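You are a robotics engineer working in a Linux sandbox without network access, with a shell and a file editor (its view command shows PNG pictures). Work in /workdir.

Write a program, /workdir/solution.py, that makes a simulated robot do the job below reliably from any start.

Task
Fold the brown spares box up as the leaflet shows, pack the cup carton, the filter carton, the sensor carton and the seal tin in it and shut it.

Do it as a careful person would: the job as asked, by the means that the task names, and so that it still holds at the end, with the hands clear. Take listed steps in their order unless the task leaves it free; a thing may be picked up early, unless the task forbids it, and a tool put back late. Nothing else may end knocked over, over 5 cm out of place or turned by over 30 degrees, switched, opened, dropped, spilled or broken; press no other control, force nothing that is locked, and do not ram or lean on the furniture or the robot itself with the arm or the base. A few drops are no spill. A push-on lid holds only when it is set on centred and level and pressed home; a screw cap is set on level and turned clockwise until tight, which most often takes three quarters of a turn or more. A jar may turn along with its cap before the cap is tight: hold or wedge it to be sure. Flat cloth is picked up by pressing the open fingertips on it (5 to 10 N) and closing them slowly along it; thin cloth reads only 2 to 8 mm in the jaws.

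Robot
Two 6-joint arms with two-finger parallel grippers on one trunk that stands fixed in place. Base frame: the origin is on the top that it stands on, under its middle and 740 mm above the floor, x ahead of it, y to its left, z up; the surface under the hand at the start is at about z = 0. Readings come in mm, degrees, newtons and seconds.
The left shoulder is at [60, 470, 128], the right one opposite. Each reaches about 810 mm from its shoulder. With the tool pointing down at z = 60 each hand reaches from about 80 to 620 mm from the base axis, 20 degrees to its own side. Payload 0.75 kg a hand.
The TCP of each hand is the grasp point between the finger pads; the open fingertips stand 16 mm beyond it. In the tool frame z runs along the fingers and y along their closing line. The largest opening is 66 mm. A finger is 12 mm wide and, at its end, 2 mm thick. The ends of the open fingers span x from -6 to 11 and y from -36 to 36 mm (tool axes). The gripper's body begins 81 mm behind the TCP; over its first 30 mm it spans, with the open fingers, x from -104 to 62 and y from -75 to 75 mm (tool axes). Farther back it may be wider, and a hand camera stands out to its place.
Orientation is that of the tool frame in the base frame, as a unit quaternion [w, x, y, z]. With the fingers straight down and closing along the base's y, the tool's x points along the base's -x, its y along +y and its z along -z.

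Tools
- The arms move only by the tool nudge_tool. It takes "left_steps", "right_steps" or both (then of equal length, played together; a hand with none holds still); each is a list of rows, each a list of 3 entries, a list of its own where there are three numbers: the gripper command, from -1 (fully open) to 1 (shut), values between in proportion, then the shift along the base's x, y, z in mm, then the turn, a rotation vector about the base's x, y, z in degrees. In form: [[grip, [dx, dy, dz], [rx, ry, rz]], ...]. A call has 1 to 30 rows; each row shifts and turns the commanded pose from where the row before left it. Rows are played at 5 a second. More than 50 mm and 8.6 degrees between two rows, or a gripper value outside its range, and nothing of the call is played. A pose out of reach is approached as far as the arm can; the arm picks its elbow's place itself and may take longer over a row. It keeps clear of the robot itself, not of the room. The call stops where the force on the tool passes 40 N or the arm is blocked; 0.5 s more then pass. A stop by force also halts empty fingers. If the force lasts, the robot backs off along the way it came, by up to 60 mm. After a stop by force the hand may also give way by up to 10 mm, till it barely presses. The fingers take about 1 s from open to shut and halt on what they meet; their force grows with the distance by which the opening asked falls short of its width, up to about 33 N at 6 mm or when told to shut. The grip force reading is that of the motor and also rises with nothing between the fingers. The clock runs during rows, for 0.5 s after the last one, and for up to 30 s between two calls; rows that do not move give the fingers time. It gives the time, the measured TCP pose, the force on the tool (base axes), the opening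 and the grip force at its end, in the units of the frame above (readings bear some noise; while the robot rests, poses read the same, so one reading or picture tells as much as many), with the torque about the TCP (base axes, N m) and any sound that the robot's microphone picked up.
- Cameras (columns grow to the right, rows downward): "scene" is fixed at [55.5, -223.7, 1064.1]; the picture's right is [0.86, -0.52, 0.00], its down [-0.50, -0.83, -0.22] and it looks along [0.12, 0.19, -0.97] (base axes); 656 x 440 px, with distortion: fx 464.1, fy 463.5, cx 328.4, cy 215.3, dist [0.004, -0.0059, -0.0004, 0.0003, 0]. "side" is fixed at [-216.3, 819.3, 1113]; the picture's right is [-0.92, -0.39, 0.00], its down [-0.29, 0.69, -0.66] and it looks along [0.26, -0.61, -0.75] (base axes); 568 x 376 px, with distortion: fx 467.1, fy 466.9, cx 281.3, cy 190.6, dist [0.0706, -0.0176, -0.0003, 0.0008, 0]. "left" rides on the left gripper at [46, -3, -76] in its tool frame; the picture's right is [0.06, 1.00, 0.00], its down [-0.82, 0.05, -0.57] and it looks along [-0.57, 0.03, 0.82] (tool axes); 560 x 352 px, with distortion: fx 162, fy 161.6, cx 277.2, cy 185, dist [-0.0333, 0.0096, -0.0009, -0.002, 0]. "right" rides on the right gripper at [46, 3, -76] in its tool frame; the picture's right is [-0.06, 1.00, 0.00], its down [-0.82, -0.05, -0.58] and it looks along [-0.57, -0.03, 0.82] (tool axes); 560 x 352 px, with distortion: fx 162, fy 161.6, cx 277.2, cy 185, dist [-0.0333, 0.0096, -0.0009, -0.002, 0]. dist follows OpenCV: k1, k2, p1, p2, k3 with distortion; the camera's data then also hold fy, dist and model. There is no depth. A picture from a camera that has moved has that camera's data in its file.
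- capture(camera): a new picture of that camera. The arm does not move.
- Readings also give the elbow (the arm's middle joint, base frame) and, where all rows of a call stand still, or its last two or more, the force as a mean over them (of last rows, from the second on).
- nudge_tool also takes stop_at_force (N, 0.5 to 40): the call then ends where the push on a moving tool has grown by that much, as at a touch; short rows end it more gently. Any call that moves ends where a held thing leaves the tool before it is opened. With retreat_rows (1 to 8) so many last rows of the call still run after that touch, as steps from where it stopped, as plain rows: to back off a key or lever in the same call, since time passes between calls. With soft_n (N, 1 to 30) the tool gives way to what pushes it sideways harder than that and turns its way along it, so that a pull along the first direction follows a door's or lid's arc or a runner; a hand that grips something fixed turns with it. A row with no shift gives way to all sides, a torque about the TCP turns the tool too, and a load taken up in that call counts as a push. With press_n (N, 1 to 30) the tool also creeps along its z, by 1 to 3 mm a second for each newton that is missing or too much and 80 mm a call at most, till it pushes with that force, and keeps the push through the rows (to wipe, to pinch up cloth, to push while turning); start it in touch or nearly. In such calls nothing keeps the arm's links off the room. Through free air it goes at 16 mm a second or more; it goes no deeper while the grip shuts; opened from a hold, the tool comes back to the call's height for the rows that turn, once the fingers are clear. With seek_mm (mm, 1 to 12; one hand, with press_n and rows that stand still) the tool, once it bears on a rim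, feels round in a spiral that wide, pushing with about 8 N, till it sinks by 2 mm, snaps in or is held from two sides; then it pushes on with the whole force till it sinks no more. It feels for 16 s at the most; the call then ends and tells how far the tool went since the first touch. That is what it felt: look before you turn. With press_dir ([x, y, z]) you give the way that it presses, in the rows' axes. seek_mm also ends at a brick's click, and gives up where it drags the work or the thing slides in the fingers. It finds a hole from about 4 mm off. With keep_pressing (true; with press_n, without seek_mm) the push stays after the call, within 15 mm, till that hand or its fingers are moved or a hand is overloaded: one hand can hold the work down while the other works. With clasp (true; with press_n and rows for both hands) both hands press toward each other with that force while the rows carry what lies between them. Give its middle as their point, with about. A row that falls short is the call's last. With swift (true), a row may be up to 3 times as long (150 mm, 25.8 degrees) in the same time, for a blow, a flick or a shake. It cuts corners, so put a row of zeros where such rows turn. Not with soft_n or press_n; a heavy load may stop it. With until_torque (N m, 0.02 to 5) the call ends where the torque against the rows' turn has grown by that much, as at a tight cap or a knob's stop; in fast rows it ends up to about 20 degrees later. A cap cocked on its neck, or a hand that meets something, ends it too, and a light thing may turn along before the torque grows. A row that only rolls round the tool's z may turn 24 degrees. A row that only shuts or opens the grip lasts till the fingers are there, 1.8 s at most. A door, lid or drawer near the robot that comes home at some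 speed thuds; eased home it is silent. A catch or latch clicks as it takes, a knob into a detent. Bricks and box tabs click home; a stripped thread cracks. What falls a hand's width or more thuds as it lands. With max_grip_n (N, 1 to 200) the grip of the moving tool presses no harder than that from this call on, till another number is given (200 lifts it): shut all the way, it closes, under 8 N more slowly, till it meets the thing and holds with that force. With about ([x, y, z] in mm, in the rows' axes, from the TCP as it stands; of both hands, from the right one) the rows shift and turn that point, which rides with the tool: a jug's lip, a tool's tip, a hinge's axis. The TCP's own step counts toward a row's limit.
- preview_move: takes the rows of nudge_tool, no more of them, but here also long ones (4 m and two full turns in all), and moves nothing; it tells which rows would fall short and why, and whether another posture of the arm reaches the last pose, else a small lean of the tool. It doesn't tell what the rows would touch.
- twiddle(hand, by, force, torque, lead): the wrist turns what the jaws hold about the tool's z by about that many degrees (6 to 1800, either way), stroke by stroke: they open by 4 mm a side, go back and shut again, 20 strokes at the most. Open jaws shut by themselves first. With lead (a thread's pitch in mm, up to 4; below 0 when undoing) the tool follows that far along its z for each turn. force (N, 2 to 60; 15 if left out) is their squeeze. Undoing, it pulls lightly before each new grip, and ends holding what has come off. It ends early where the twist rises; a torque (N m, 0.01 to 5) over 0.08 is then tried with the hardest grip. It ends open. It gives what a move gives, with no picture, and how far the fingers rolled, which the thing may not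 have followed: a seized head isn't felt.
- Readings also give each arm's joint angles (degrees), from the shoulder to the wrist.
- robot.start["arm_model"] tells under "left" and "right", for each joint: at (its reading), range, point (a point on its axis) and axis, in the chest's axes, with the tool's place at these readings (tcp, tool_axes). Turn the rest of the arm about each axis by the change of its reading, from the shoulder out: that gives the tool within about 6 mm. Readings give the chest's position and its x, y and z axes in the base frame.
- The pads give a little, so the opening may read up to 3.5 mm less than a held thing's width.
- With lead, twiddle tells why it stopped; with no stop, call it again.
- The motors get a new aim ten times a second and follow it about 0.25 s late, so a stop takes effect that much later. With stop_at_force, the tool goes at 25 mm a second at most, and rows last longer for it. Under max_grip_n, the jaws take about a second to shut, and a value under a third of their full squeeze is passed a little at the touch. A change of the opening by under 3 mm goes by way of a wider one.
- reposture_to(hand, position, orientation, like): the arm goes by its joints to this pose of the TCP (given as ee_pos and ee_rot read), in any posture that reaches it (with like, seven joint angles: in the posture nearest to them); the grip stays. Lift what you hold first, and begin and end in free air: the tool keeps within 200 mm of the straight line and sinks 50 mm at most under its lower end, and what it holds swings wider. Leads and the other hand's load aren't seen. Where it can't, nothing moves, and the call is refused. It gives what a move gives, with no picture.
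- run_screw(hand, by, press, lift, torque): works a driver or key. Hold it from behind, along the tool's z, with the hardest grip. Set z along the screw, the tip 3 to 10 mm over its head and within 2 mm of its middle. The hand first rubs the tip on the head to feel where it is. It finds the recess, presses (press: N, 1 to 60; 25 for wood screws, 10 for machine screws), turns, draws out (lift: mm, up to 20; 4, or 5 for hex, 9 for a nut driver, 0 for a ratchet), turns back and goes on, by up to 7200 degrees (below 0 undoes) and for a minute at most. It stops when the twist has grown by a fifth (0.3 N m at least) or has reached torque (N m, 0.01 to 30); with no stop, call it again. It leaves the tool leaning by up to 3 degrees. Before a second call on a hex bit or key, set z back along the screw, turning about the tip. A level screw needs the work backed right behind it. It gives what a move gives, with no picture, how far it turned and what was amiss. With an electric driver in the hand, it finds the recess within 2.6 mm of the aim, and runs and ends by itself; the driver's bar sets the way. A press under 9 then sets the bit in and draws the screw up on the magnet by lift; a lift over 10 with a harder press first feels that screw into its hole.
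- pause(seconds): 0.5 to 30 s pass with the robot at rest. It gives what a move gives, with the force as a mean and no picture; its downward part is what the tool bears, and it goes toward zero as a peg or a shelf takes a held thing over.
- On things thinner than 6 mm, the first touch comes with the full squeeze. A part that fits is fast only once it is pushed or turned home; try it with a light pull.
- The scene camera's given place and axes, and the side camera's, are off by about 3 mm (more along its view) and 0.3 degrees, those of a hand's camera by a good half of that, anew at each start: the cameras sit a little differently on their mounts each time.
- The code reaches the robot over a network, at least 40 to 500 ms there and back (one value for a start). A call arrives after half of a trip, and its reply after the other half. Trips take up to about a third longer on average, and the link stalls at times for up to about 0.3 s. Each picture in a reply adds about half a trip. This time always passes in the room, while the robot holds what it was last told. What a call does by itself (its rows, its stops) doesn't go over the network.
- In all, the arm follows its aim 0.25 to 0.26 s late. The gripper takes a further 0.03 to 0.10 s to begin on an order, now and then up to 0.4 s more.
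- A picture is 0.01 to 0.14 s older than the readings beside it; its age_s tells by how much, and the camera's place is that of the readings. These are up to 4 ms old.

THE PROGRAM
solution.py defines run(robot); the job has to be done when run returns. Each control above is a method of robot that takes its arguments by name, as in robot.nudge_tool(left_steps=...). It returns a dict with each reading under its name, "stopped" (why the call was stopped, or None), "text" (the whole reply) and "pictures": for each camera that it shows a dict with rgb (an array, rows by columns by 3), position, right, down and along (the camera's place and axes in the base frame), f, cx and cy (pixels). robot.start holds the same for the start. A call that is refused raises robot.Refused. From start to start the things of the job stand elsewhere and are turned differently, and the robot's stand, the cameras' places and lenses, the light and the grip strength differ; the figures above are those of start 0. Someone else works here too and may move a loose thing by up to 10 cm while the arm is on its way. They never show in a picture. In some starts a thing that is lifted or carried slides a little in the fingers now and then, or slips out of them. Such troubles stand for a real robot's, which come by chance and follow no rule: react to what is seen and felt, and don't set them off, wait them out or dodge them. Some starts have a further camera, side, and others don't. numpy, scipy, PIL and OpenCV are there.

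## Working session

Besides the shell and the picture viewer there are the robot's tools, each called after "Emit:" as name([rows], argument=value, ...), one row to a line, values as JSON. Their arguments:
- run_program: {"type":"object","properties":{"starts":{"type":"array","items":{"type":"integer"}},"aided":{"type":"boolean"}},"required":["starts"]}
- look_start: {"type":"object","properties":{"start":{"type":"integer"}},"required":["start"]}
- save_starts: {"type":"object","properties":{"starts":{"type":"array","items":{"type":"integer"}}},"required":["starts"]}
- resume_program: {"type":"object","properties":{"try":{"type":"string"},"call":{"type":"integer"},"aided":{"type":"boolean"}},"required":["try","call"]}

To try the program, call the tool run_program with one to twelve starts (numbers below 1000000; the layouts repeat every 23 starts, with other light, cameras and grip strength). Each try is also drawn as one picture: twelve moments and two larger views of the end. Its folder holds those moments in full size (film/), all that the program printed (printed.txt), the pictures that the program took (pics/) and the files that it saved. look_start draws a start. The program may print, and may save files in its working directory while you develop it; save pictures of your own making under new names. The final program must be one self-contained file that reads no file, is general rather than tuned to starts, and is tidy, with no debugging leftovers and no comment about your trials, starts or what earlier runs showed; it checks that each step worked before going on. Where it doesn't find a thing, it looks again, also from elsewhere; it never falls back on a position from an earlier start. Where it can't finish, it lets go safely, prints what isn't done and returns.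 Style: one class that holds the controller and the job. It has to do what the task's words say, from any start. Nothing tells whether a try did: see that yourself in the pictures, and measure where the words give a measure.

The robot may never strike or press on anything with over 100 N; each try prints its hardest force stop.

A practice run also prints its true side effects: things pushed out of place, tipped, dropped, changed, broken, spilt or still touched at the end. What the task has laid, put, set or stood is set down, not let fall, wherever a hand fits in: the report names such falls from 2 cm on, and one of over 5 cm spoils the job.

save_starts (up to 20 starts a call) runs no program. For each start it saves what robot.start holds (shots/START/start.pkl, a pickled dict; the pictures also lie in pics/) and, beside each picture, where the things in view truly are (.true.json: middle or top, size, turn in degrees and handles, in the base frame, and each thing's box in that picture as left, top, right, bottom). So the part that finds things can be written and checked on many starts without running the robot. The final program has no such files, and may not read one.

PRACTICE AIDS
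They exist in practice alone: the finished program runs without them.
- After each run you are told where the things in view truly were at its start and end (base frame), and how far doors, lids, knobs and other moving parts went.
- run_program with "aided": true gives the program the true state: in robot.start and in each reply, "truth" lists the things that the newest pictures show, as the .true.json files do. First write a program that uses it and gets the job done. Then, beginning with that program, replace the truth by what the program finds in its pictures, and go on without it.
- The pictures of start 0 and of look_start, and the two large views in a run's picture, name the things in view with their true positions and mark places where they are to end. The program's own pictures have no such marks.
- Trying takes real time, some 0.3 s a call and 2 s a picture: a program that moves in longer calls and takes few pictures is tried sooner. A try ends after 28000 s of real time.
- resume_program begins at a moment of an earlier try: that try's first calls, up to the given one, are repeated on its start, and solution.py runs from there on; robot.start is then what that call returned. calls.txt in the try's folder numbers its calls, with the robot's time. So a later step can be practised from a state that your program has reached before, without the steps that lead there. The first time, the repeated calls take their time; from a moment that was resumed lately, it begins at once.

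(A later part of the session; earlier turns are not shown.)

```bash
cd /workdir; cat src/d_room.py src/d_zseat.py
```

```text
    # ------------------------------------------------------------------ room to move

    def balls(self, hand, q, opening):
        """Middles and radii of balls that enclose a hand and its arm, the fingers' first."""
        position, rotation = self.tool(hand, q)
        shoulder, elbow, wrist = self.chain(hand, q)[2][1:4]
        own = self.hand_balls(opening)
        crank = shoulder + about(2, SIGN[hand] * q[0]) @ about(1, q[1]) @ [0.0, 0.0, 300.0]
        links = np.vstack([np.linspace(wrist, elbow, 7)[1:], np.linspace(crank, shoulder, 5)[:-1]])
        return np.vstack([position + own[:, :3] @ rotation.T, links]), np.concatenate([own[:, 3], np.full(len(links), 36.0)])

    @staticmethod
    def apart(one, other):
        """Least distance between the balls of the two arms, less what the robot itself keeps between them."""
        return (cdist(one[0], other[0]) - one[1][:, None] - other[1]).min() - 8.0

    def off_card(self, balls, frames):
        """Least distance of balls from these panels of the box."""
        least = np.inf
        for name, (shift, rotation) in frames.items():
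            local, corners = (balls[0] - shift) @ rotation, self.outline(name)
            sides = np.roll(corners, -1, 0) - corners
            beside = ((local[:, None, :2] - corners) * unit(sides[:, ::-1] * [1, -1])).sum(2).max(1)
            above = np.abs(local[:, 2] - CARD / 2) - CARD / 2
            least = min(least, (np.hypot(np.maximum(beside, 0.0), np.maximum(above, 0.0)) - balls[1]).min())
        return least

    def off_leaflet(self, points):
        """How far each of these points is from the leaflet."""
        if self.leaflet is None:
            return np.full(len(points), np.inf)
        local = (points - self.leaflet[0]) @ self.leaflet[1]
        return np.linalg.norm(local - np.clip(local, [-210.0, 0.0, -200.0], [210.0, 305.0, 0.0]), axis=1)

    def off_room(self, balls):
        """Least distance of an arm's balls from the wall, the camera's pole, the leaflet and, but for the fingers, the table and the spares."""
        middles, radii = balls
        pole = np.hypot(middles[:, 0], middles[:, 1])
        gaps = [590.0 + middles[:, 1], pole - 22.0, self.off_leaflet(middles),
                np.hypot(np.maximum(pole - 48.0, 0.0), np.maximum(middles[:, 2] - 35.0, 0.0))]
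        below = [middles[:, 2]] + [np.hypot(np.maximum(np.linalg.norm(middles[:, :2] - middle, axis=1) - 32.0, 0.0),
                                            np.maximum(middles[:, 2] - 26.0, 0.0)) for middle, _ in self.spares.values()]
        return min((np.min(gaps, 0) - radii).min(), (np.min(below, 0) - radii)[2 * len(FINGER):].min())

    def posture(self, hand, stop, anyway=False, near=UPRIGHT):
        """Joint readings for a stop; where it is out of reach None, unless they are wanted anyway."""
        position, rotation = self.place(*stop[:4])
        q = self.solve(hand, position, rotation, near)
        return q if anyway or self.within_reach(q) and np.linalg.norm(self.tool(hand, q)[0] - position) < 0.5 else None

    def swept(self, hand, stops):
        """The arm's balls at each of these stops and the room that it keeps; none where they cannot be reached one from the other."""
        swept, room, q = [], np.inf, None
        for stop in stops:
            before, q = q, self.posture(hand, stop, near=UPRIGHT if q is None else q)
            if q is None or before is not None and np.abs(q - before).max() > 2.5:
                return [], -np.inf
            swept.append(self.balls(hand, q, stop.opening))
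            room = min(room, self.off_room(swept[-1]), 2.0 * np.degrees(ENDS[5, 1] - np.abs(q[[3, 5]]).max()))
        return swept, room

    def travel(self, hand, q, opening=None):
        """Takes an arm to these joint readings by the shortest of a few ways that is clear of everything."""
        opening = self.grip[hand] if opening is None else opening
        other, frames = self.balls(OTHER[hand], self.joints[OTHER[hand]], self.width[OTHER[hand]]), self.frames()

        def room(posture):
            balls = self.balls(hand, posture, opening)
            return min(self.apart(balls, other), self.off_room(balls), self.off_card(balls, frames), balls[0][:, 2].min())

        def moved(posture, back, shift):
            position, rotation = self.chain(hand, posture)[:2]
            return self.inverse(hand, position - back * rotation[:, 2] + shift, rotation, posture)

        start, chance = self.goal[hand], np.random.default_rng(0)
        ways = [[]] + [[moved(start, a, [0, 0, b]), moved(q, c, [0, 0, d])] for a, b, c, d in (
            (0, 40, 0, 40), (0, 0, 80, 0), (80, 0, 0, 0), (0, 90, 0, 0), (0, 0, 0, 90), (60, 0, 80, 0), (0, 90, 0, 90), (0, 150, 0, 150))]
        for count in range(150):
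            ends = [moved(end, chance.uniform(0, 120), chance.uniform([-70, -70, 0], [70, 70, 120])) for end in (start, q)]
            middle = np.append(REST[:3], ends[count % 2][3:]) + chance.normal(0.0, 0.15, 6)
            ways.append([ends[0], middle, ends[1]] if count % 3 == 2 else ends)
        wanted, best = min(18.0, room(start) - 1.0, room(q) - 1.0), (-np.inf, None)
        ends_clear = self.within_reach(start) and self.within_reach(q)
        for way in filter(lambda way: all(map(self.within_reach, way)), ways):
            legs, least = list(zip([start] + way, way + [q])), np.inf
            for posture in chance.permutation([a + (b - a) * share for a, b in legs for share in
                                               np.linspace(0.0, 1.0, int(np.abs(b - a) @ [22, 22, 22, 8, 8, 5]) + 2)]):
                least = min(least, room(posture) if posture[2] < 2.2 or self.within_reach(posture) or not ends_clear else -20.0)
                if least <= best[0]:
                    break
            best = max(best, (least, legs), key=lambda entry: entry[0])
            if least >= wanted:
                break
        if best[0] < min(room(start) - 1.0, -3.0):
            raise Trouble(f"no clear way for the {self.real(hand)} arm")
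        self.pushing[hand] = np.zeros(3)
        self.play({hand: [(posture, opening, np.zeros(3)) for a, b in best[1] for posture in self.swing(hand, a, b)]}, True)

    # ------------------------------------------------------------------ holding the box down

    def let_go(self, hand):
        """Takes a hand off the card that it holds down."""
        if hand in self.holding:
            stop = self.holding.pop(hand)
            stop = stop._replace(point=self.fingertip(hand))
            self.move(hand, [stop, stop._replace(point=stop.point + [0.0, 0.0, 8.0])], 4.0)
            self.move(hand, [stop._replace(point=stop.point + [0.0, 0.0, 8.0] - 55.0 * stop.rotation[:, 2])], 25.0, True)

    def release(self, hand, opening=30.0):
        """Opens the fingers where they are and draws them back."""
        stop = self.here(hand, opening)
        self.move(hand, [stop, stop], max_grip_n=200)
        self.move(hand, [stop._replace(point=stop.point - 55.0 * stop.rotation[:, 2])], 20.0, True)

    def withdraw(self, hand, waist=52.0):
        self.let_go(hand)
        self.travel(hand, np.array([np.radians(waist), *REST[1:5], np.clip(self.goal[hand][5], -1.6, 1.6)]))

    def off_shapes(self, balls, shapes):
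        """Least distance of an arm, but for its fingertips, from the walls of the box in each of these shapes."""
        keep = np.arange(len(balls[1])) % len(FINGER) + np.arange(len(balls[1])) // (2 * len(FINGER)) * 9 > 0
        walls = [{name: frame for name, frame in self.frames(self.shaped(shape)).items() if frame[1][2, 2] < 0.99} for shape in shapes]
        return min(self.off_card((balls[0][keep], balls[1][keep]), frames) for frames in walls)

    def homeward(self, hand, spot, tilt, swing, roll):
        """Orientation of a tool over a spot whose body leans toward the arm's foot, or by the swing to one side of it."""
        origin, yaw = self.box_pose()
        home = yaw.T @ ([60.0, -470.0 * SIGN[hand], 0.0] - origin)
        bearing = np.degrees(np.arctan2(home[1] - spot[1], home[0] - spot[0]))
        return turn([0, 0, bearing + swing]) @ turn([0, tilt, 0]) @ turn([0, 0, roll - swing]) @ turn([180, 0, 0])

    def holds(self, hand, spots, shapes):
        """Ways in which a hand can press on one of these spots with its shut fingers: (stop, balls, room)."""
        found, flat = [], {name: frame for name, frame in self.frames(local=True).items() if frame[1][2, 2] > 0.99}
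        spots = [spot for spot in spots if self.off_card((np.array([[*spot, CARD]]), np.zeros(1)), flat) < 3.0]
        for spot, tilt, swing, roll in product(spots, (15, 25, 35), (0, -40, 40), (0, -45, 45, -90, 90, -135, 135)):
            stop = Stop(np.array([*spot, CARD + 0.1 * tilt]), self.homeward(hand, spot, tilt, swing, roll), 0, 0.0)
            swept, room = self.swept(hand, [stop._replace(point=stop.point - 60.0 * stop.rotation[:, 2]), stop])
            if swept:
                found.append((stop, swept[1], min(room, self.off_shapes(swept[1], shapes))))
        return found

    def choose(self, hand, plans, spots, shapes):
        """The key of the first plan with ample room, else of that with the most, and the other hand's hold for it if it needs a new one."""
        helper, options = OTHER[hand], []
        for key, plan in plans.items():
            swept, room = self.swept(hand, plan)
            if swept:
                room = min(room, 3.0 * self.off_card(swept[0], self.frames()))
                options.append((key, tuple(map(np.concatenate, zip(*swept))), room))

        def best(holds):
            return max(((min(room, hold_room, self.apart(balls, hold_balls), 20.0) - 2.0 * np.log1p(rank), key, stop)
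                        for rank, (key, balls, room) in enumerate(options) for stop, hold_balls, hold_room in holds),
                       key=lambda entry: entry[0], default=(-np.inf, None, None))

        room, key, stop = best([(None, self.balls(helper, self.joints[helper], self.width[helper]), np.inf)])
        if spots and not (helper in self.holding and room > 8.0 and cdist([self.fingertip(helper)[:2]], spots).min() < 12.0):
            room, key, stop = best(self.holds(helper, spots, shapes))
        self.log("choose", hand, np.round(room), key, stop and stop.point[:2])
        if room < -5.0:
            raise Trouble(f"the {self.real(hand)} hand has no room for its work")
        return key, stop

    def hold(self, hand, stop, force=22.0):
        """Presses the card down with the shut fingers and stays there."""
        self.let_go(hand)
        self.travel(hand, self.posture(hand, stop._replace(point=stop.point - 60.0 * stop.rotation[:, 2]), True), 0.0)
        self.move(hand, [stop._replace(point=stop.point + [0.0, 0.0, 8.0])], 20.0)
        self.move(hand, [stop, stop._replace(push=(0.0, 0.0, -force))], 4.0)
        self.holding[hand] = stop

    def prepare(self, hand, plan, options=((1,), (-1,)), spots=(), shapes=({},)):
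        """Picks among a plan's options, has the other hand hold the card down at one of the spots, goes to
        the plan's start and looks from there. Gives the plan's stops for what it saw."""
        if spots:
            self.make_room(hand, [plan(*option) for option in options])
        option, hold = self.choose(hand, {option: plan(*option) for option in options}, spots, shapes)
        if hold:
            self.withdraw(hand)
            self.hold(OTHER[hand], hold)
        self.let_go(hand)
        first = plan(*option)[0]
        self.travel(hand, self.posture(hand, first, True), first.opening)
        if self.look(hand) > 25.0:
            raise Trouble("the box has moved")
        return plan(*option)

    def check_grip(self, hand, what, width=CARD):
        """Makes sure that the jaws hold something of this width."""
        if not max(width - 4.5, 0.6) < self.width[hand] < width + 4.0:
            raise Trouble(f"the {self.real(hand)} hand does not hold the {what}")

    # ------------------------------------------------------------------ getting ready

    def begin(self):
        """Finds out which way the blank lies, and takes over the arms where they stand."""
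        pictures = self.robot.start["pictures"]
        share, pose = self.find_box([self.view_of(name, pictures[name]) for name in self.fixed])
        self.mirrored = bool(np.cos(np.radians(pose[2])) < 0.0)
        self.read(self.robot.start)
        views = [self.view_of(name, pictures[name]) for name in self.fixed]
        self.assume({"box": self.find_box(views)[1]})
        self.find_leaflet(views[:1])
        for hand in HANDS:
            self.reposture(hand, self.joints[hand] - np.radians([0.0, 2.0, 0.0, 0.0, 0.0, 0.0]))
        self.park()
        views = [self.capture(name) for name in self.fixed]
        share, pose = self.find_box(views)
        if share < 0.4 or abs(pose[2]) > 90.0:
            raise Trouble("the flat blank is not to be seen")
        self.assume({"box": pose})
        self.fit(views)
        self.survey(views)

    def park(self):
        """Swings both arms aside, the one that is farther in first."""
        for hand in sorted(HANDS, key=lambda hand: -self.goal[hand][0]):
            self.withdraw(hand, 20.0)

    def survey(self, views):
        """Finds the leaflet and the spares in the fixed cameras' pictures."""
        self.find_leaflet(views[:1])
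        for name in SPARES:
            share, middle, yaw = self.find_spare(name, views, np.array([170.0, -170.0]), 320.0)
            if share > 0.35:
                self.spares[name] = (middle, yaw)

    def calibrate(self, hand):
        """Looks at the blank from a few postures, to learn where the hand truly is for its readings."""
        views = []
        for u, tilt, roll in ((0.0, 25, 75), (50.0, 8, 0), (20.0, 20, -75), (20.0, 30, 20)):
            spot = (u, 20.0 - 80.0 * SIGN[hand])
            stop = Stop(np.array([*spot, 125.0]), self.homeward(hand, spot, tilt, 0, roll), 0, OPENING)
            if len(views) < 3 and self.swept(hand, [stop])[1] > 25.0:
                self.travel(hand, self.posture(hand, stop), OPENING)
                views.append(self.capture(hand))
                self.see_fingers(views[-1])
        self.withdraw(hand, 20.0)
        if not views or self.look() > 10.0:
            raise Trouble("the blank could not be looked at from near by")
        kept = (self.state, self.cover)
        self.fit(views, (30, 22, 15, 10, 6, 4, 3, 2))
        if self.mismatch(views) > 0.04:
            self.state, self.cover = kept
            raise Trouble(f"the {self.real(hand)} hand's pictures do not suit the blank")

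    def gaps(self, corners, pose):
        """How far these corners of the box would stay, at a pose, from the pole, the tray and the leaflet."""
        points = corners @ about(2, np.radians(pose[2])).T + [*pose[:2], 0.0]
        gaps = [np.hypot(points[:, 0], points[:, 1]).min() - 50.0]
        gaps += [np.linalg.norm(points[:, :2] - middle, axis=1).min() - 55.0
                 for name, (middle, _) in self.spares.items() if name not in self.packed and not self.in_berth(name)]
        return np.array(gaps + [self.off_leaflet(points).min()])

    def seat(self, stage):
        """The pose near the best one for a stage of the work that leaves room to the things around."""
        best, yaws = SEATS[stage]
        corners = np.array([[*corner, 0.0] for name in PANELS for corner in self.outline(name)])
        if self.clicks:
            corners = corners[(corners[:, 1] > 69.0) | (np.abs(corners[:, :2]) < [97.0, 72.0]).all(1)]

        def cost(pose):
            return 6.0 * np.square(np.maximum(18.0 - self.gaps(corners, pose), 0.0)).sum() + self.offset(pose, np.array(best)) ** 2

        return min(map(np.array, product(np.arange(175.0, 221.0, 5.0), best[1] + np.arange(-15.0, 21.0, 5.0), yaws)), key=cost)

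    def make_room(self, hand, plans):
        """Where all of these plans are cramped, brings the box to the nearest pose that gives one of them room."""
        start, best = self.state[SLOT["box"]].copy(), (0.0, None)
        corners = self.placed(self.frames(local=True))[0]

        def room(pose):
            self.assume({"box": pose})
            return max(self.swept(hand, plan)[1] for plan in plans)

        if room(start) > 4.0:
            return
        shifts = product(range(-24, 25, 12), range(-30, 31, 15), range(-15, 26, 5))
        for pose in sorted((start + shift for shift in shifts), key=lambda pose: self.offset(pose, start)):
            if best[0] < 16.0 and pose[0] < 222.0 and self.gaps(corners, pose).min() > 6.0 and room(pose - [0, 0, 2.5]) > best[0]:
                best = max(best, (min(room(pose - [0, 0, 2.5]), room(pose + [0, 0, 2.5])), pose), key=lambda entry: entry[0])
        self.assume({"box": start})
        self.log("make_room", start, best)
        if best[1] is not None:
            self.bring_box(best[1], 6.0)

    def slide_blank(self, target):
        """Presses on the blank with both hands and slides it to a pose."""
        start, ways = self.state[SLOT["box"]].copy(), []
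        for hand, spots in (("left", product((60.0, 0.0), (220.0, 160.0, 100.0, 50.0))), ("right", product((40.0,), (-150.0, -95.0, -45.0)))):
            holds = self.holds(hand, spots, [{}])
            self.assume({"box": target})
            ends = [self.swept(hand, [stop, stop._replace(point=stop.point - 60.0 * stop.rotation[:, 2])])[1] for stop, _, _ in holds]
            self.assume({"box": start})
            ways.append([(stop, balls, min(room, end)) for (stop, balls, room), end in zip(holds, ends) if min(room, end) > 0.0])
        room, *stops = max(((min(left[2], right[2], self.apart(left[1], right[1]), 15.0) + 0.01 * (left[0].point[1] - right[0].point[1]),
                             left[0], right[0]) for left, right in product(*ways)), key=lambda entry: entry[0], default=(-np.inf,))
        self.log("slide", np.round(room), [stop.point for stop in stops])
        if room < 0.0:
            raise Trouble("no room to slide the blank")
        for hand, stop in zip(HANDS, stops):
            self.hold(hand, stop, 17.0)
        for pose in np.linspace(start, target, int(self.offset(start, target) / 25.0) + 2)[1:]:
            before = [self.place(*stop[:4])[0] for stop in stops]
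            self.assume({"box": pose})
            ways = [self.box_pose()[1].T @ unit(self.place(*stop[:4])[0] - old) for stop, old in zip(stops, before)]
            self.move_both(*[stop._replace(push=5.0 * way - [0.0, 0.0, 17.0]) for stop, way in zip(stops, ways)], 6.0)
        for hand in HANDS:
            self.let_go(hand)

    def draw_box(self, target):
        """Pinches the front wall and draws the box to a pose."""
        def plan(closing):
            pinch = Stop(np.array([0.0, -68.2, 28.0]), lean(0, 0, [0, closing, 0]), 0, 0.0)
            return [pinch._replace(point=pinch.point + [0.0, 0.0, 50.0], opening=34.0), pinch._replace(opening=34.0), pinch]

        self.withdraw("left")
        stops = self.prepare("right", plan)
        self.move("right", stops[1:2], 15.0, True)
        self.move("right", stops[2:] * 4)
        self.check_grip("right", "front wall", 10.0)
        self.assume({"box": target})
        self.move("right", stops[2:], 9.0)
        self.release("right", 34.0)

    def bring_box(self, target, tolerance):
        """Brings the box to a pose, unless it is as near to it as the tolerance."""
        for limit in (tolerance, min(tolerance + 4.0, 11.0), 14.0):
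            if self.offset(self.state[SLOT["box"]], target) < limit:
                return
            (self.draw_box if self.clicks else self.slide_blank)(target)
            self.loosen(box=[8.0, 8.0, 4.0])
            self.look("right")
        if self.offset(self.state[SLOT["box"]], target) > 25.0:
            raise Trouble("the box does not slide into place")
```

```bash
cd /workdir; cat src/e_fold.py
```

```text
    # ------------------------------------------------------------------ folding

    def angle(self, name):
        return float(self.state[SLOT[name][0]])

    def assume(self, angles):
        for name, angle in angles.items():
            self.state[SLOT[name]] = angle

    def shaped(self, angles):
        """The state with the creases at these angles."""
        state = self.state.copy()
        for crease, angle in angles.items():
            state[SLOT[crease]] = angle
        return state

    def carried(self, name, stop, angles):
        """A stop given on the flat blank, taken along by a panel when the creases stand at these angles."""
        shift, rotation = self.frames(self.shaped(angles), local=True)[name]
        return stop._replace(point=shift + rotation @ stop.point, rotation=rotation @ stop.rotation,
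                             push=rotation @ stop.push)

    def insist(self, hand, stop, most=16.0):
        """Leads the command on until the fingertip has got to a stop against the card's spring."""
        lead = np.zeros(3)
        for _ in range(3):
            short = stop.point - self.fingertip(hand, stop.finger)
            if np.linalg.norm(short) > 1.5:
                lead += 0.9 * short
                lead *= min(1.0, most / np.linalg.norm(lead))
                self.move(hand, [stop._replace(point=stop.point + lead)], 4.0)

    def enter_slit(self, inner):
        """Feels for the slit beside a back ear with the inner finger, stepping it out by the jaws alone. Gives the stop at which it sank in."""
        s, opening, card = np.sign(inner.point[0]), inner.opening, CARD + 1.0
        for count, u in enumerate(99.0 + np.array([0.0, -1.3, 1.3, -2.6, 2.6, 0.0, -3.9, 3.9, 0.0])):
            above = inner._replace(point=np.array([inner.point[0] + s * (inner.opening - opening) / 2, inner.point[1], card + 6.0]), opening=opening)
            self.move("left", [above] * 3 + [above._replace(point=above.point - [0.0, 0.0, 7.0], push=(0.0, 0.0, -7.0))], 3.0)
            tip = self.fingertip("left", inner.finger)
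            self.log("  peck", tip, round(card, 1), self.width["left"])
            if count and tip[2] < card - 1.3:
                return inner._replace(point=np.array([*tip[:2], card - CARD - 1.0]), opening=opening, push=(0.0, 0.0, -6.0))
            card = card if count else tip[2]
            self.move("left", [above], 3.0)
            opening = np.clip(opening + 2.0 * (s * tip[0] - u), 48.0, OPENING)
        raise Trouble("the finger did not find the slit beside the ear")

    def start_side(self, sign):
        """Pinches a side's back ear across its width and rolls the side up with it."""
        name, s = "side" + sign, float(sign + "1")

        def plan(closing):
            inner = Stop(np.array([94.0 * s, 95.0, 12.0]), lean(-5 * s, 0, [closing, 0, 0]), -closing * s, OPENING)
            held = Stop(np.array([121.2 * s, 95.0, -0.5]), lean(0, 0, [closing, 0, 0]), 0, 30.0)
            loose = Stop(np.array([124.0 * s, 95.0, 2.0]), held.rotation, 0, 52.0)
            return ([inner._replace(point=inner.point + [0.0, 0.0, 35.0]), inner]
                    + [self.carried(name, held, {name: angle}) for angle in (10, 20, 30, 40, 48, 55)]
                    + [self.carried(name, loose._replace(point=loose.point + [0, 0, z]), {name: 55}) for z in (0, 8, 30)])

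        stops = self.prepare("left", plan, spots=[(-20.0 * s, -20.0), (0.0, -40.0), (0.0, -60.0)])
        self.move("left", stops[1:2], free=True)
        down = self.enter_slit(stops[1])
        level = down._replace(rotation=turn([0, 4.0 * s, 0]) @ down.rotation, opening=46.0)
        pinch = level._replace(point=down.point + [22.0 * s, 0.0, 0.4], finger=0, opening=30.0)
        self.move("left", [down._replace(opening=down.opening / 2 + 24.0), down._replace(opening=48.0), level] + [pinch] * 5, 3.0, max_grip_n=25)
        self.check_grip("left", "ear", 42.3)
        self.move("left", stops[2:8], 5.0)
        self.wait(3)
        self.move("left", stops[8:], max_grip_n=200)
        self.assume({name: 27.0})
        self.look("left", doubtful=[name])
        if self.angle(name) < 14.0:
            raise Trouble("the side did not come up")

    def fold_side(self, sign):
        """Pushes a side far over the floor and holds it there, so that it springs back to upright."""
        name, s = "side" + sign, float(sign + "1")

        def plan(closing, v):
            def pushing(angle, lift=0.0):
                edge = self.carried(name, Stop(np.array([(144.7 if angle < 82 else 134.7) * s, v, 0.0]), np.eye(3), 0, 0), {name: angle}).point
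                below = min(10.0, edge[2] - 2.0) * (angle < 82) * np.array([0.14 * s, 0.0, 1.0])
                return Stop(edge - below + [0.0, 0.0, lift], lean(8 * s, 10, [closing, 0, 0]), closing * s,
                            np.interp(angle, [30, 90], [OPENING, 24.0]))
            first = pushing(np.clip(self.angle(name), 20.0, 75.0))
            first = first._replace(point=first.point + [6.0 * s, 0.0, 0.0])
            return ([first._replace(point=first.point + [0.0, 0.0, 45.0]), first]
                    + [pushing(angle) for angle in (45, 60, 75, 90, 105, 120, 133, 145) if angle > self.angle(name)]
                    + [pushing(angle) for angle in (125, 105, 85, 72)] + [pushing(72, 40.0)])

        if self.angle(name) < 14.0:
            self.start_side(sign)
        stops = self.prepare("left", plan, list(product((1, -1), (25.0, 45.0))), [(-20.0 * s, -20.0), (0.0, -40.0), (0.0, -60.0)])
        self.move("left", stops[1:2], 15.0, True)
        self.move("left", stops[2:-5], 5.0)
        self.insist("left", stops[-6])
        self.wait(6)
        self.move("left", stops[-5:], 10.0)
        self.assume({name: 85.0, "front ear" + sign: -8.0, "back ear" + sign: -8.0})
        self.loosen(**{f"{end} ear{sign}": [5.0] for end in ("front", "back")})
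        self.look("left", doubtful=[name])
        if self.angle(name) < 76.0:
            raise Trouble("the side does not stay up")

    def twist(self, hand, name, stops, rest):
        """Pinches a panel at the third stop, takes it round to the tenth, holds it there and lets it spring back."""
        self.move(hand, stops[1:2], 15.0, True)
        self.move(hand, stops[2:3] * 4)
        self.check_grip(hand, name.strip("+-"))
        self.move(hand, stops[3:10], 9.0)
        self.wait(6)
        self.check_grip(hand, name.strip("+-"))
        self.move(hand, stops[10:], 12.0)
        self.assume({name: rest})
        self.loosen(**{name: [4.0]})

    def fold_ear(self, end, sign):
        """Pinches an ear of an upright side from above and twists it well past square."""
        name, side = f"{end} ear{sign}", "side" + sign
        s, t = float(sign + "1"), 1.0 if end == "back" else -1.0
        hand = "left" if end == "back" else "right"

        def plan(ahead, closing, tilt):
            def at(angle, opening, out=0.0):
                rotation = aim([-s, -tilt * t, 0.0], np.array([0, 0, closing]))
                stop = Stop(np.array([(121.0 + out) * s, (100.5 - 10.0 * tilt) * t, 1.5]), rotation, 0, opening)
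                return self.carried(name, stop, {name: angle, side: 88.0})
            now = self.angle(name)
            return ([at(now, 30.0 + ahead / 3, out)._replace(rotation=at(now + ahead, 0.0).rotation) for out in (50.0, 0.0)]
                    + [at(angle, 0.0) for angle in np.linspace(now + ahead, 138, 8)]
                    + [at(110, 0.0), at(82, 0.0), at(82, 18.0), at(82, 18.0, 50.0)])

        spots = [(u * s, -v * t) for u in (-55.0, 0.0) for v in (20.0, 55.0)] + [(0.0, -100.0 * t), (0.0, -150.0 * t)]
        self.twist(hand, name, self.prepare(hand, plan, list(product((0.0, 24.0, 36.0), (1, -1), (0.0, 0.2))), spots), 79.0)

    @staticmethod
    def tipped(stop, pivot, angle):
        """A stop turned about a line across the box that lies on the table at this y."""
        rotation, pivot = turn([angle, 0.0, 0.0]), np.array([0.0, pivot, 0.0])
        return stop._replace(point=pivot + rotation @ (stop.point - pivot), rotation=rotation @ stop.rotation)

    def tip_box(self, hand, pivot, angle):
        """Pinches a side and tips the box by it. Gives the stops that set it down again and hold it there."""
        def plan(closing):
            pinch = Stop(np.array([96.5, 17.0, 23.0]), lean(0, -29 * SIGN[hand], [closing, 0, 0]), 0, 0.0)
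            above = pinch._replace(point=pinch.point - 55.0 * pinch.rotation[:, 2], opening=30.0)
            return [above, pinch._replace(opening=30.0), pinch, self.tipped(pinch, pivot, angle)]

        stops = self.prepare(hand, plan, [(SIGN[hand],), (-SIGN[hand],)])
        self.move(hand, stops[1:2], 15.0, True)
        self.move(hand, stops[2:3] * 4)
        self.check_grip(hand, "side")
        self.move(hand, stops[3:], 8.0)
        self.check_grip(hand, "side")
        return [stops[2], stops[2]._replace(push=(0.0, 0.0, -18.0))]

    def front_plan(self, closing, u=50.0):
        """One finger lifts the front from below and rolls the inner wall over; the other then backs the front wall."""
        def at(front, over, reach, tilt, opening=None, push=(0.0, 0.0, 0.0), gap=0.0):
            inner = max(min(over / 2, 12.0), over - 96.0)
            angles = {"front": front, "rim": over - inner, "inner": inner}
            tip = self.carried("inner", Stop(np.array([u, -126.7 - reach, 0.0]), np.eye(3), 0, 0.0), angles).point
            if opening is None:
                opening = (tip[1] + 73.0 + gap) / np.cos(np.radians(tilt))
            return Stop(tip, lean(0, -tilt, [0, closing, 0]), closing, opening, push)

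        under = Stop(np.array([u, -150.0, 7.0]), lean(0, -38, [0, closing, 0]), closing, 0.0)
        rising = [at(front, 22, 45.3, 38, 0.0) for front in (22, 32, 42)]
        return ([under._replace(point=under.point + [0.0, -45.0, 40.0]), under._replace(point=under.point + [0.0, -15.0, 8.0]), under]
                + [stop._replace(point=stop.point + [0.0, 10.0, -24.0]) for stop in rising]
                + [at(55, 16, 24, 38, 0.0), at(70, 16, 31, 38, 20.0), at(84, 18, 36, 38, 50.0), at(89, 50, 37, 38, 64.0, (0, 2, -2)),
                   at(90, 85, 37, 36, None, (0, 3, -6)), at(90, 108, 37, 24, None, (0, 3, -8)),
                   at(89, 125, 37, 14, None, (0, -3, -9), 5.0), at(89, 142, 37, 6, None, (0, -6, -7), 4.0),
                   at(89, 155, 37, 0, None, (0, -6, -3), 2.0)])

    def fold_front(self):
        """Tips the blank up to get a finger under the front, then folds the front wall over the ears."""
        if self.clicks:
            return
        self.withdraw("left")
        stops = self.prepare("right", self.front_plan)
        down = self.tip_box("left", 292.0, -9.0)
        self.move("right", stops[1:3], 10.0, True)
        self.move("left", down, 6.0)
        self.move("right", stops[3:6], 6.0)
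        self.assume({"front": 42.0, "rim": 11.0, "inner": 10.0, "side+": 89.0})
        self.look("right", doubtful=["front"])
        if self.angle("front") < 25.0:
            raise Trouble("the finger did not get under the front")
        for stop in stops[6:]:
            self.move("right", [stop], 6.0)
        self.assume({"front": 89.5, "rim": 90.0, "inner": 65.0, "side-": 89.0, "front ear+": 90.0, "front ear-": 90.0})
        self.release("left")
        self.withdraw("left")
        self.lock_front(stops[0].finger)
        self.move("right", [self.here("right", OPENING)._replace(point=self.fingertip("right") + [0.0, -25.0, 25.0])], 15.0, True)
        self.loosen(box=[6.0, 6.0, 3.0])
        self.look("right")

    def lock_front(self, closing):
        """Squeezes the foot of the inner wall to the front wall, so that its tabs slide to their slots, then presses them in."""
        def at(opening, height, push=0.0, tilt=0.0):
            point = np.array([u, outer + max(opening, 9.0) / 2, height])
            return Stop(point, lean(0, tilt, [0, closing, 0]), 0, opening, (0.0, 0.0, push))

        u, outer, height = self.fingertip("right", -closing)
        for _ in range(3):
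            self.move("right", [at(34.0, height), at(34.0, 7.0)], 4.0)
            self.move("right", [at(opening, 7.0) for opening in np.arange(28.0, -1.0, -4.0).repeat(2)] + [at(0.0, 7.0)] * 3)
            for _ in range(3):
                if self.width["right"] > 10.5:
                    self.move("right", [at(0.0, 9.0, 3.0, -12.0), at(0.0, 7.0)], 3.0)
            self.check_grip("right", "folded front wall", 8.0)
            outer, height = self.fingertip("right", -closing)[1], 62.0
            loose = self.here("right", 18.0)
            self.move("right", [loose] * 3 + [loose._replace(point=at(4.0, height).point), at(4.0, height), at(4.0, height)], 8.0)
            self.move("right", [at(4.0, 51.0)] + [at(4.0, 51.0, -9.0)] * 2 + [at(4.0, height)], 3.0)
            if self.clicks:
                self.assume({"rim": 82.0, "inner": 97.0})
                return
            outer -= 8.0
        raise Trouble("the tabs of the inner wall did not click")
```

```bash
cd /workdir; cat src/f_lid.py src/g_job.py
```

```text
    # ------------------------------------------------------------------ the lid

    def raise_back(self):
        """Tips the box forward to get at the flap, then pulls the back wall up by it."""
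        def plan(closing):
            def at(back, lid, flap, opening=0.0, away=0.0, pull=0.0):
                rotation = aim([0.0, -1.0, 0.0], np.array([0, 0, closing]))
                stop = Stop(np.array([50.0, 266.0 + away, 1.5]), rotation, 0, opening, (0.0, pull, 0.0))
                return self.carried("flap", stop, {"back": back, "lid": lid, "flap": flap})
            first = [self.tipped(at(-1, -1, 22, opening, away), -72.0, 15.0) for opening, away in ((OPENING, 60.0), (OPENING, 0.0), (0.0, 0.0))]
            return (first + [at(12, 14, 12)] + [at(*angles, pull=5.0) for angles in ((19, 22, 6), (30, 28, 6), (45, 30, 6), (62, 30, 0), (78, 30, -8))]
                    + [at(60, 24, 4), at(44, 16, 0), at(44, 16, 0, 40.0), at(44, 16, 0, 40.0, 60.0)])

        if self.angle("back") > 24.0:
            return
        self.withdraw("right")
        stops = self.prepare("left", plan)
        down = self.tip_box("right", -72.0, 15.0)
        self.move("left", stops[1:2], 10.0, True)
        self.move("left", stops[2:3] * 4)
        self.check_grip("left", "flap")
        self.move("right", down, 6.0)
        self.move("left", stops[3:9], 8.0)
        self.wait(6)
        self.check_grip("left", "flap")
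        self.move("left", stops[9:], 12.0)
        self.assume({"back": 37.0, "lid": 14.0})
        self.release("right")
        self.look("left", doubtful=["back", "lid", "flap"])
        if self.angle("back") < 24.0:
            raise Trouble("the back wall does not stay up")

    def behind_lid(self, closing, across, back, lid, away=0.0):
        """The upper finger bears on the lid; as the lid comes down, the lower one comes to lie on the back wall."""
        lever = max(np.interp(lid, [30.0, 66.0], [38.0, 58.0]), (60.0 - 48.0 * np.sin(np.radians(back))) / np.sin(np.radians(np.clip(back + lid, 30.0, 90.0))))
        tip = self.carried("lid", Stop(np.array([0.0, 119.5 + lever, -1.0]), np.eye(3), 0, 0.0), {"back": back, "lid": lid}).point
        rise, run = tip[2] - 40.0, 72.0 - tip[1]
        tilt = min(np.interp(back + lid, [60.0, 110.0], [54.0, 45.0]), np.degrees(np.arctan2(rise, run)))
        opening = np.clip(rise / np.sin(np.radians(tilt)), 56.0, 64.0)
        return Stop(tip + [0.0, away, 0.0], lean(across, tilt, [0, -closing, 0]), closing, opening)

    def back_plan(self, closing, across):
        """Pushes the back wall up against the ears."""
        back, lid = self.angle("back"), self.angle("lid")
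        return ([self.behind_lid(closing, across, back, lid, away) for away in (50.0, 10.0)]
                + [self.behind_lid(closing, across, angle, lid) for angle in np.linspace(back, 92.0, 5)])

    def square_back(self):
        stops = self.prepare("left", self.back_plan, LEANS, [(u, -20.0) for u in (-30.0, 0.0, 30.0)],
                             [{"back": 90.0, "lid": self.angle("lid") + 8.0}])
        self.move("left", stops[1:], 8.0)
        self.wait(6)
        self.move("left", stops[-2::-1], 12.0)
        self.assume({"back": 44.0})
        self.look("left", doubtful=["back", "lid"])
        if self.angle("back") < 30.0:
            raise Trouble("the back wall does not stay up")

    def fold_wing(self, sign):
        """Twists a wing past square by its top corner, then presses it nearly flat on the lid between the fingers."""
        name, s = "wing" + sign, float(sign + "1")
        spots = [(u, v) for u in (-30.0, 0.0, 30.0) for v in (0.0, 25.0)]

        def twisting(closing, tilt):
            rotation = aim([-s * np.sin(np.radians(tilt)), -np.cos(np.radians(tilt)), 0.0], np.array([0, 0, closing]))

            def at(angle, opening, back=0.0):
                return self.carried(name, Stop(np.array([116.0 * s, 213.0, 1.5]) - back * rotation[:, 2], rotation, 0, opening), {name: angle})
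            now = self.angle(name)
            return ([at(now, 45.0, 55.0), at(now, 45.0), at(now, 0.0)] + [at(angle, 0.0) for angle in np.linspace(now, 143, 8)[1:]]
                    + [at(110, 0.0), at(82, 0.0), at(82, 22.0), at(82, 22.0, 50.0)])

        def pressing(closing, tilt):
            def at(angle, extra=0.0, back=0.0):
                half = np.radians(90.0 - angle / 2)
                inward, across = np.array([-s * np.cos(half), 0.0, np.sin(half)]), np.array([s * np.sin(half), 0.0, np.cos(half)])
                rotation = aim(np.sin(np.radians(tilt)) * inward - [0.0, np.cos(np.radians(tilt)), 0.0], closing * across)
                reach = 30.0 - 6.0 * np.cos(np.radians(tilt)) * np.cos(half)
                point = np.array([92.0 * s, 208.0, 1.5]) + inward * (27.0 * np.cos(half) - 4.0) - back * rotation[:, 2]
                return self.carried("lid", Stop(point, rotation, 0, min(2 * reach * np.sin(half) + 3.0 + extra, OPENING)), {})
            now = self.angle(name)
            return ([at(now, 16.0, 48.0), at(now, 16.0)] + [at(angle) for angle in np.linspace(now, 168, 8)]
                    + [at(130, 4.0), at(100, 14.0), at(100, 14.0, 46.0)])

        if self.angle(name) < 74.0:
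            self.twist("left", name, self.prepare("left", twisting, list(product((1, -1), (28, 36, 45))), spots), 83.0)
        stops = self.prepare("left", pressing, list(product((1, -1), (33, 42))), spots)
        self.move("left", stops[1:2], 15.0, True)
        self.move("left", stops[2:10], 7.0)
        self.wait(7)
        self.move("left", stops[10:], 12.0)
        self.assume({name: 95.0})
        self.look("left", doubtful=[name])
        if self.angle(name) < 89.0:
            raise Trouble("a wing does not stay square")

    def fold_flap(self):
        """Twists the flap a little past square. It keeps enough spring to hold the shut lid."""
        def plan(closing, tilt):
            rotation = aim([np.sin(np.radians(tilt)), -np.cos(np.radians(tilt)), 0.0], np.array([0, 0, closing]))

            def at(angle, opening, away=0.0):
                give = np.interp(angle, [60.0, 105.0], [0.0, 5.0])
                stop = Stop(np.array([40.0, 268.0, 1.5]) - away * rotation[:, 2], rotation, 0, opening)
                return self.carried("flap", stop, {"flap": angle, "back": self.angle("back") - give, "lid": self.angle("lid") - give})
            now = self.angle("flap")
            return ([at(now, 50.0, 48.0), at(now, 50.0), at(now, 0.0)] + [at(angle, 0.0) for angle in np.linspace(now, 110, 8)[1:]]
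                    + [at(85, 0.0), at(62, 0.0), at(62, 24.0), at(62, 24.0, 42.0)])

        spots = [(u, v) for u in (-30.0, 0.0, 30.0) for v in (-20.0, 10.0)]
        self.twist("left", "flap", self.prepare("left", plan, list(product((1, -1), (40, 25, -25, -40))), spots), 61.0)
        self.look("left", doubtful=["flap"])
        if self.angle("flap") < 48.0:
            raise Trouble("the flap does not stay bent")

    def on_flap(self, closing, across, lid, flap, away=0.0):
        """The shut fingers on the outer face of the flap."""
        tip = self.carried("flap", Stop(np.array([0.0, 280.0, -1.0]), np.eye(3), 0, 0.0), {"back": 89.0, "lid": lid, "flap": flap}).point
        rotation = lean(across, -45, [0, closing, 0])
        return Stop(tip - away * rotation[:, 2], rotation, 0, 0.0)

    def shut(self):
        """Pushes the lid most of the way down against a backstop, tucks the flap in and presses the lid home."""
        def backstop(closing, across):
            stop = Stop(np.array([0.0, -75.5, 28.0]), lean(across, -42, [closing, 0, 0]), 0, 50.0)
            return [stop._replace(point=stop.point + shift) for shift in ([0.0, -45.0, 38.0], [0.0, -10.0, 0.0], 0.0)]

        def lowering(*option):
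            return self.back_plan(*option) + [self.behind_lid(*option, 91.0, lid) for lid in (25, 40, 52, 60, 65, 70, 74, 78, 81, 85, 89)
                                            if lid > min(self.angle("lid"), 64.0)]

        def tucking(*option):
            lid, flap = self.angle("back") + self.angle("lid") - 90.0, self.angle("flap")
            return ([self.on_flap(*option, lid, flap, away) for away in (45.0, 5.0)]
                    + [self.on_flap(*option, lid, angle) for angle in np.linspace(flap + 5.0, 123.0, 6)]
                    + [self.on_flap(*option, angle, 123.0) for angle in (69, 73, 77, 79)]
                    + [self.on_flap(*option, 79, 123.0, away) for away in (14.0, 45.0)])

        self.withdraw("left")
        brace = self.prepare("right", backstop, LEANS)
        self.move("right", brace[1:], 8.0, True)
        stops = self.prepare("left", lowering, LEANS)
        self.move("left", stops[1:-6], 7.0)
        self.assume({"back": 90.5, "lid": 65.5, "back ear+": 90.0, "back ear-": 90.0})
        self.move("right", brace[1::-1], 12.0, True)
        tuck = self.prepare("right", tucking, LEANS)
        self.move("right", tuck[1:2], 8.0, True)
        self.move("right", tuck[2:8], 3.0)
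        for left, right in zip(stops[-6:-2], tuck[8:12]):
            self.move_both(left, right, 3.0)
        self.move("left", stops[-2:-1], 3.0)
        self.move("right", tuck[12:], 4.0)
        self.move("left", stops[-1:], 3.0)
        self.wait(4)
        self.move("left", [stops[-1]._replace(point=stops[-1].point + shift, opening=OPENING) for shift in ([0.0, 3.0, 10.0], [0.0, 25.0, 70.0])], 6.0)
        self.assume({"back": 88.5, "lid": 92.0, "flap": 88.0})
        self.look("left", "right", doubtful=["lid", "flap"])
        if self.angle("back") + self.angle("lid") < 175.0 or self.angle("flap") < 65.0:
            raise Trouble("the lid is not shut")

    # ------------------------------------------------------------------ packing

    def spot_spare(self, name):
        """Finds a spare with the right hand's camera, else with the fixed cameras, else with these from a clear view."""
        if name in self.spares:
            share, *place = self.find_spare(name, [self.capture("right")], self.spares[name][0], 45.0)
            if share > 0.45:
                self.spares[name] = tuple(place)
                return True
        self.spares.pop(name, None)
        self.park()
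        self.survey([self.capture(camera) for camera in self.fixed])
        if name not in self.spares:
            raise Trouble(f"the {name} is not to be seen")
        return False

    def packing_plan(self, name, side, start, end, tilt):
        """Picks a spare up across its length or width (side 0, 1) with the jaws at one yaw and sets it in its berth at another."""
        origin, yaw = self.box_pose()
        source, berth = (yaw.T @ ([*self.spares[name][0], 0.0] - origin))[:2], np.array(BERTHS[name])
        width, deep = SPARES[name][side], 6.0 + 0.04 * abs(tilt)

        def at(point, height, angle, opening, back=0.0):
            rotation = turn([0, 0, angle]) @ turn([0, tilt, 0]) @ turn([180, 0, 0])
            ahead = 4.0 * np.tan(np.radians(tilt)) * turn([0, 0, angle])[:, 0]
            return Stop(np.array([*point, height]) - ahead - back * rotation[:, 2], rotation, 0, min(opening, OPENING))

        via = np.array([max((source[0] + berth[0]) / 2, -10.0), (source[1] + berth[1]) / 2])
        return [at(source, TRAY + deep, start, OPENING, 60.0), at(source, TRAY + deep, start, width + 20.0, 24.0),
                at(source, TRAY + deep, start, width + 20.0), at(source, TRAY + deep, start, width - 12.0),
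                at(source, 44.0, start, width - 12.0), at(via, 72.0, (start + end) / 2, width - 12.0), at(berth, 72.0, end, width - 12.0),
                at(berth, CARD + deep - 1.0, end, width - 12.0), at(berth, CARD + deep - 0.5, end, width + 6.0), at(berth, 75.0, end, width + 6.0)]

    def grips(self, name):
        """The ways, as packing_plan takes them, in which a spare can be taken and set down clear of the walls."""
        yaw = (self.spares[name][1] - self.state[SLOT["box"]][2] + 90.0) % 180.0 - 90.0
        if name == "seal tin":
            yaws = [(1, start, end) for end in (-90, 90, -270, 270, 0, -180, 180) for start in range(-180, 180, 45)]
        else:
            yaws = [(side, yaw + start + 90 - 90 * side, end + 90 - 90 * side) for side in (1, 0) for start in (0, -180) for end in (0, -180, 180, -360)]
        grips = [(side, start, end + skew, tilt) for skew, tilt in [(0, 0), *product((0, -12, 12), (15, -15, 28, -28, 38, -38))]
                 for side, start, end in yaws if abs(end - start) <= 250]

        def clear(grip):
            swept = self.swept("right", self.packing_plan(name, *grip)[8:9])[0]
            return swept and self.off_shapes(swept[0], [{}]) > -7.0

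        return list(filter(clear, grips))

    def in_berth(self, name):
        origin, yaw = self.box_pose()
        return np.abs((yaw.T @ ([*self.spares[name][0], 0.0] - origin))[:2] - BERTHS[name]).max() < 12.0

    def pack(self, name):
        """Takes a spare from where it lies and sets it down in its berth in the box."""
        self.withdraw("left", 20.0)
        if name not in self.spares:
            self.spot_spare(name)
        for _ in range(5):
            if self.in_berth(name):
                self.packed.add(name)
                return
            grip = self.choose("right", {grip: self.packing_plan(name, *grip) for grip in self.grips(name)}, (), ())[0]
            self.let_go("right")
            self.travel("right", self.posture("right", self.packing_plan(name, *grip)[0], True), OPENING)
            before = self.spares[name]
            if self.spot_spare(name) and np.linalg.norm(self.spares[name][0] - before[0]) < 15.0:
                break
        else:
            raise Trouble(f"the {name} is not where it was seen")
        if name != "seal tin":
            grip = (grip[0], grip[1] + (self.spares[name][1] - before[1] + 90.0) % 180.0 - 90.0, *grip[2:])
        stops, width = self.packing_plan(name, *grip), SPARES[name][grip[0]]
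        self.move("right", stops[1:2], 12.0, True)
        self.move("right", stops[2:3], 6.0, True)
        self.move("right", stops[3:4] * 5, max_grip_n=22)
        del self.spares[name]
        self.check_grip("right", name, width)
        self.move("right", stops[4:7], 14.0, again=0)
        self.check_grip("right", name, width)
        if self.look("right") > 20.0:
            self.move("right", stops[6:7], 14.0, again=0)
        self.move("right", [stops[7]._replace(point=stops[7].point + [0.0, 0.0, 26.0])], 10.0, again=0)
        self.move("right", stops[7:8], 4.0, again=0)
        self.move("right", stops[8:9] * 3, max_grip_n=200)
        self.move("right", stops[9:], 12.0, True)
        self.move("right", [stops[9]._replace(opening=OPENING)])
        origin, yaw = self.box_pose()
        self.spares[name] = ((origin + yaw @ [*BERTHS[name], 0.0])[:2], self.state[SLOT["box"]][2])
        self.spot_spare(name)
        if not self.in_berth(name):
            raise Trouble(f"the {name} does not lie in its place")
        self.packed.add(name)

    # ------------------------------------------------------------------ the job

    def back_off(self):
        """Opens both hands a little and takes them clear of the box."""
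        for hand in HANDS:
            with suppress(Trouble, self.robot.Refused):
                self.let_go(hand)
                balls = self.balls(hand, self.joints[hand], self.width[hand])
                if min(self.off_card(balls, self.frames()), balls[0][:, 2].min()) < 25.0:
                    self.release(hand, min(self.width[hand] + 16.0, OPENING) if self.clicks else OPENING)
                self.reposture(hand, self.at_ease(hand))
        self.park()

    def attempt(self, stage, step, arguments, creases):
        """Carries out a step. Where it goes wrong, backs off, looks at everything afresh and tries again."""
        for left in (3, 2, 1, 0):
            try:
                if left < 3:
                    self.back_off()
                    self.loosen(box=[10.0, 10.0, 4.0])
                    self.look(doubtful=creases)
                    self.survey([self.capture(name) for name in self.fixed])
                if stage:
                    self.bring_box(self.seat(stage), 17.0 if left == 3 else 10.0)
                return step(*arguments)
            except (Trouble, self.robot.Refused) as trouble:
                self.log("TROUBLE", trouble)
                if not left:
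                    raise Trouble(str(trouble)) from trouble

    def steps(self):
        """The job in its order: what is to be done, where the box has to be, the method, and the creases that it bends."""
        for hand in HANDS:
            yield "calibrate a hand", None, self.calibrate, (hand,), []
        for sign in "+-":
            yield "fold a side up", "flat", self.fold_side, (sign,), ["side" + sign]
        for end, sign in product(("back", "front"), "+-"):
            yield f"fold a {end} ear in", "flat", self.fold_ear, (end, sign), [f"{end} ear{sign}"]
        yield "fold and lock the front wall", "flat", self.fold_front, (), ["front", "rim", "inner"]
        yield "raise the back wall", "lid", self.raise_back, (), ["back", "lid", "flap"]
        yield "square the back wall", "lid", self.square_back, (), ["back", "lid"]
        for sign in "-+":
            yield "fold a wing in", None, self.fold_wing, (sign,), ["back", "lid", "wing" + sign]
        yield "fold the flap", "lid", self.fold_flap, (), ["back", "lid", "flap"]
        for name in SPARES:
            yield f"pack the {name}", "lid", self.pack, (name,), []
        yield "shut the lid", "lid", self.shut, (), ["back", "lid", "flap"]

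    def run(self):
        undone = list(self.steps())
        try:
            self.begin()
            while undone:
                self.attempt(*undone[0][1:])
                undone.pop(0)
        except (Trouble, self.robot.Refused) as trouble:
            print(f"Stopped, because {trouble}. Not done: {'; '.join(step[0] for step in undone)}.")
        try:
            self.back_off()
        except (Trouble, self.robot.Refused) as trouble:
            print(f"The hands could not be taken clear: {trouble}.")


def run(robot):
    BoxJob(robot).run()
```

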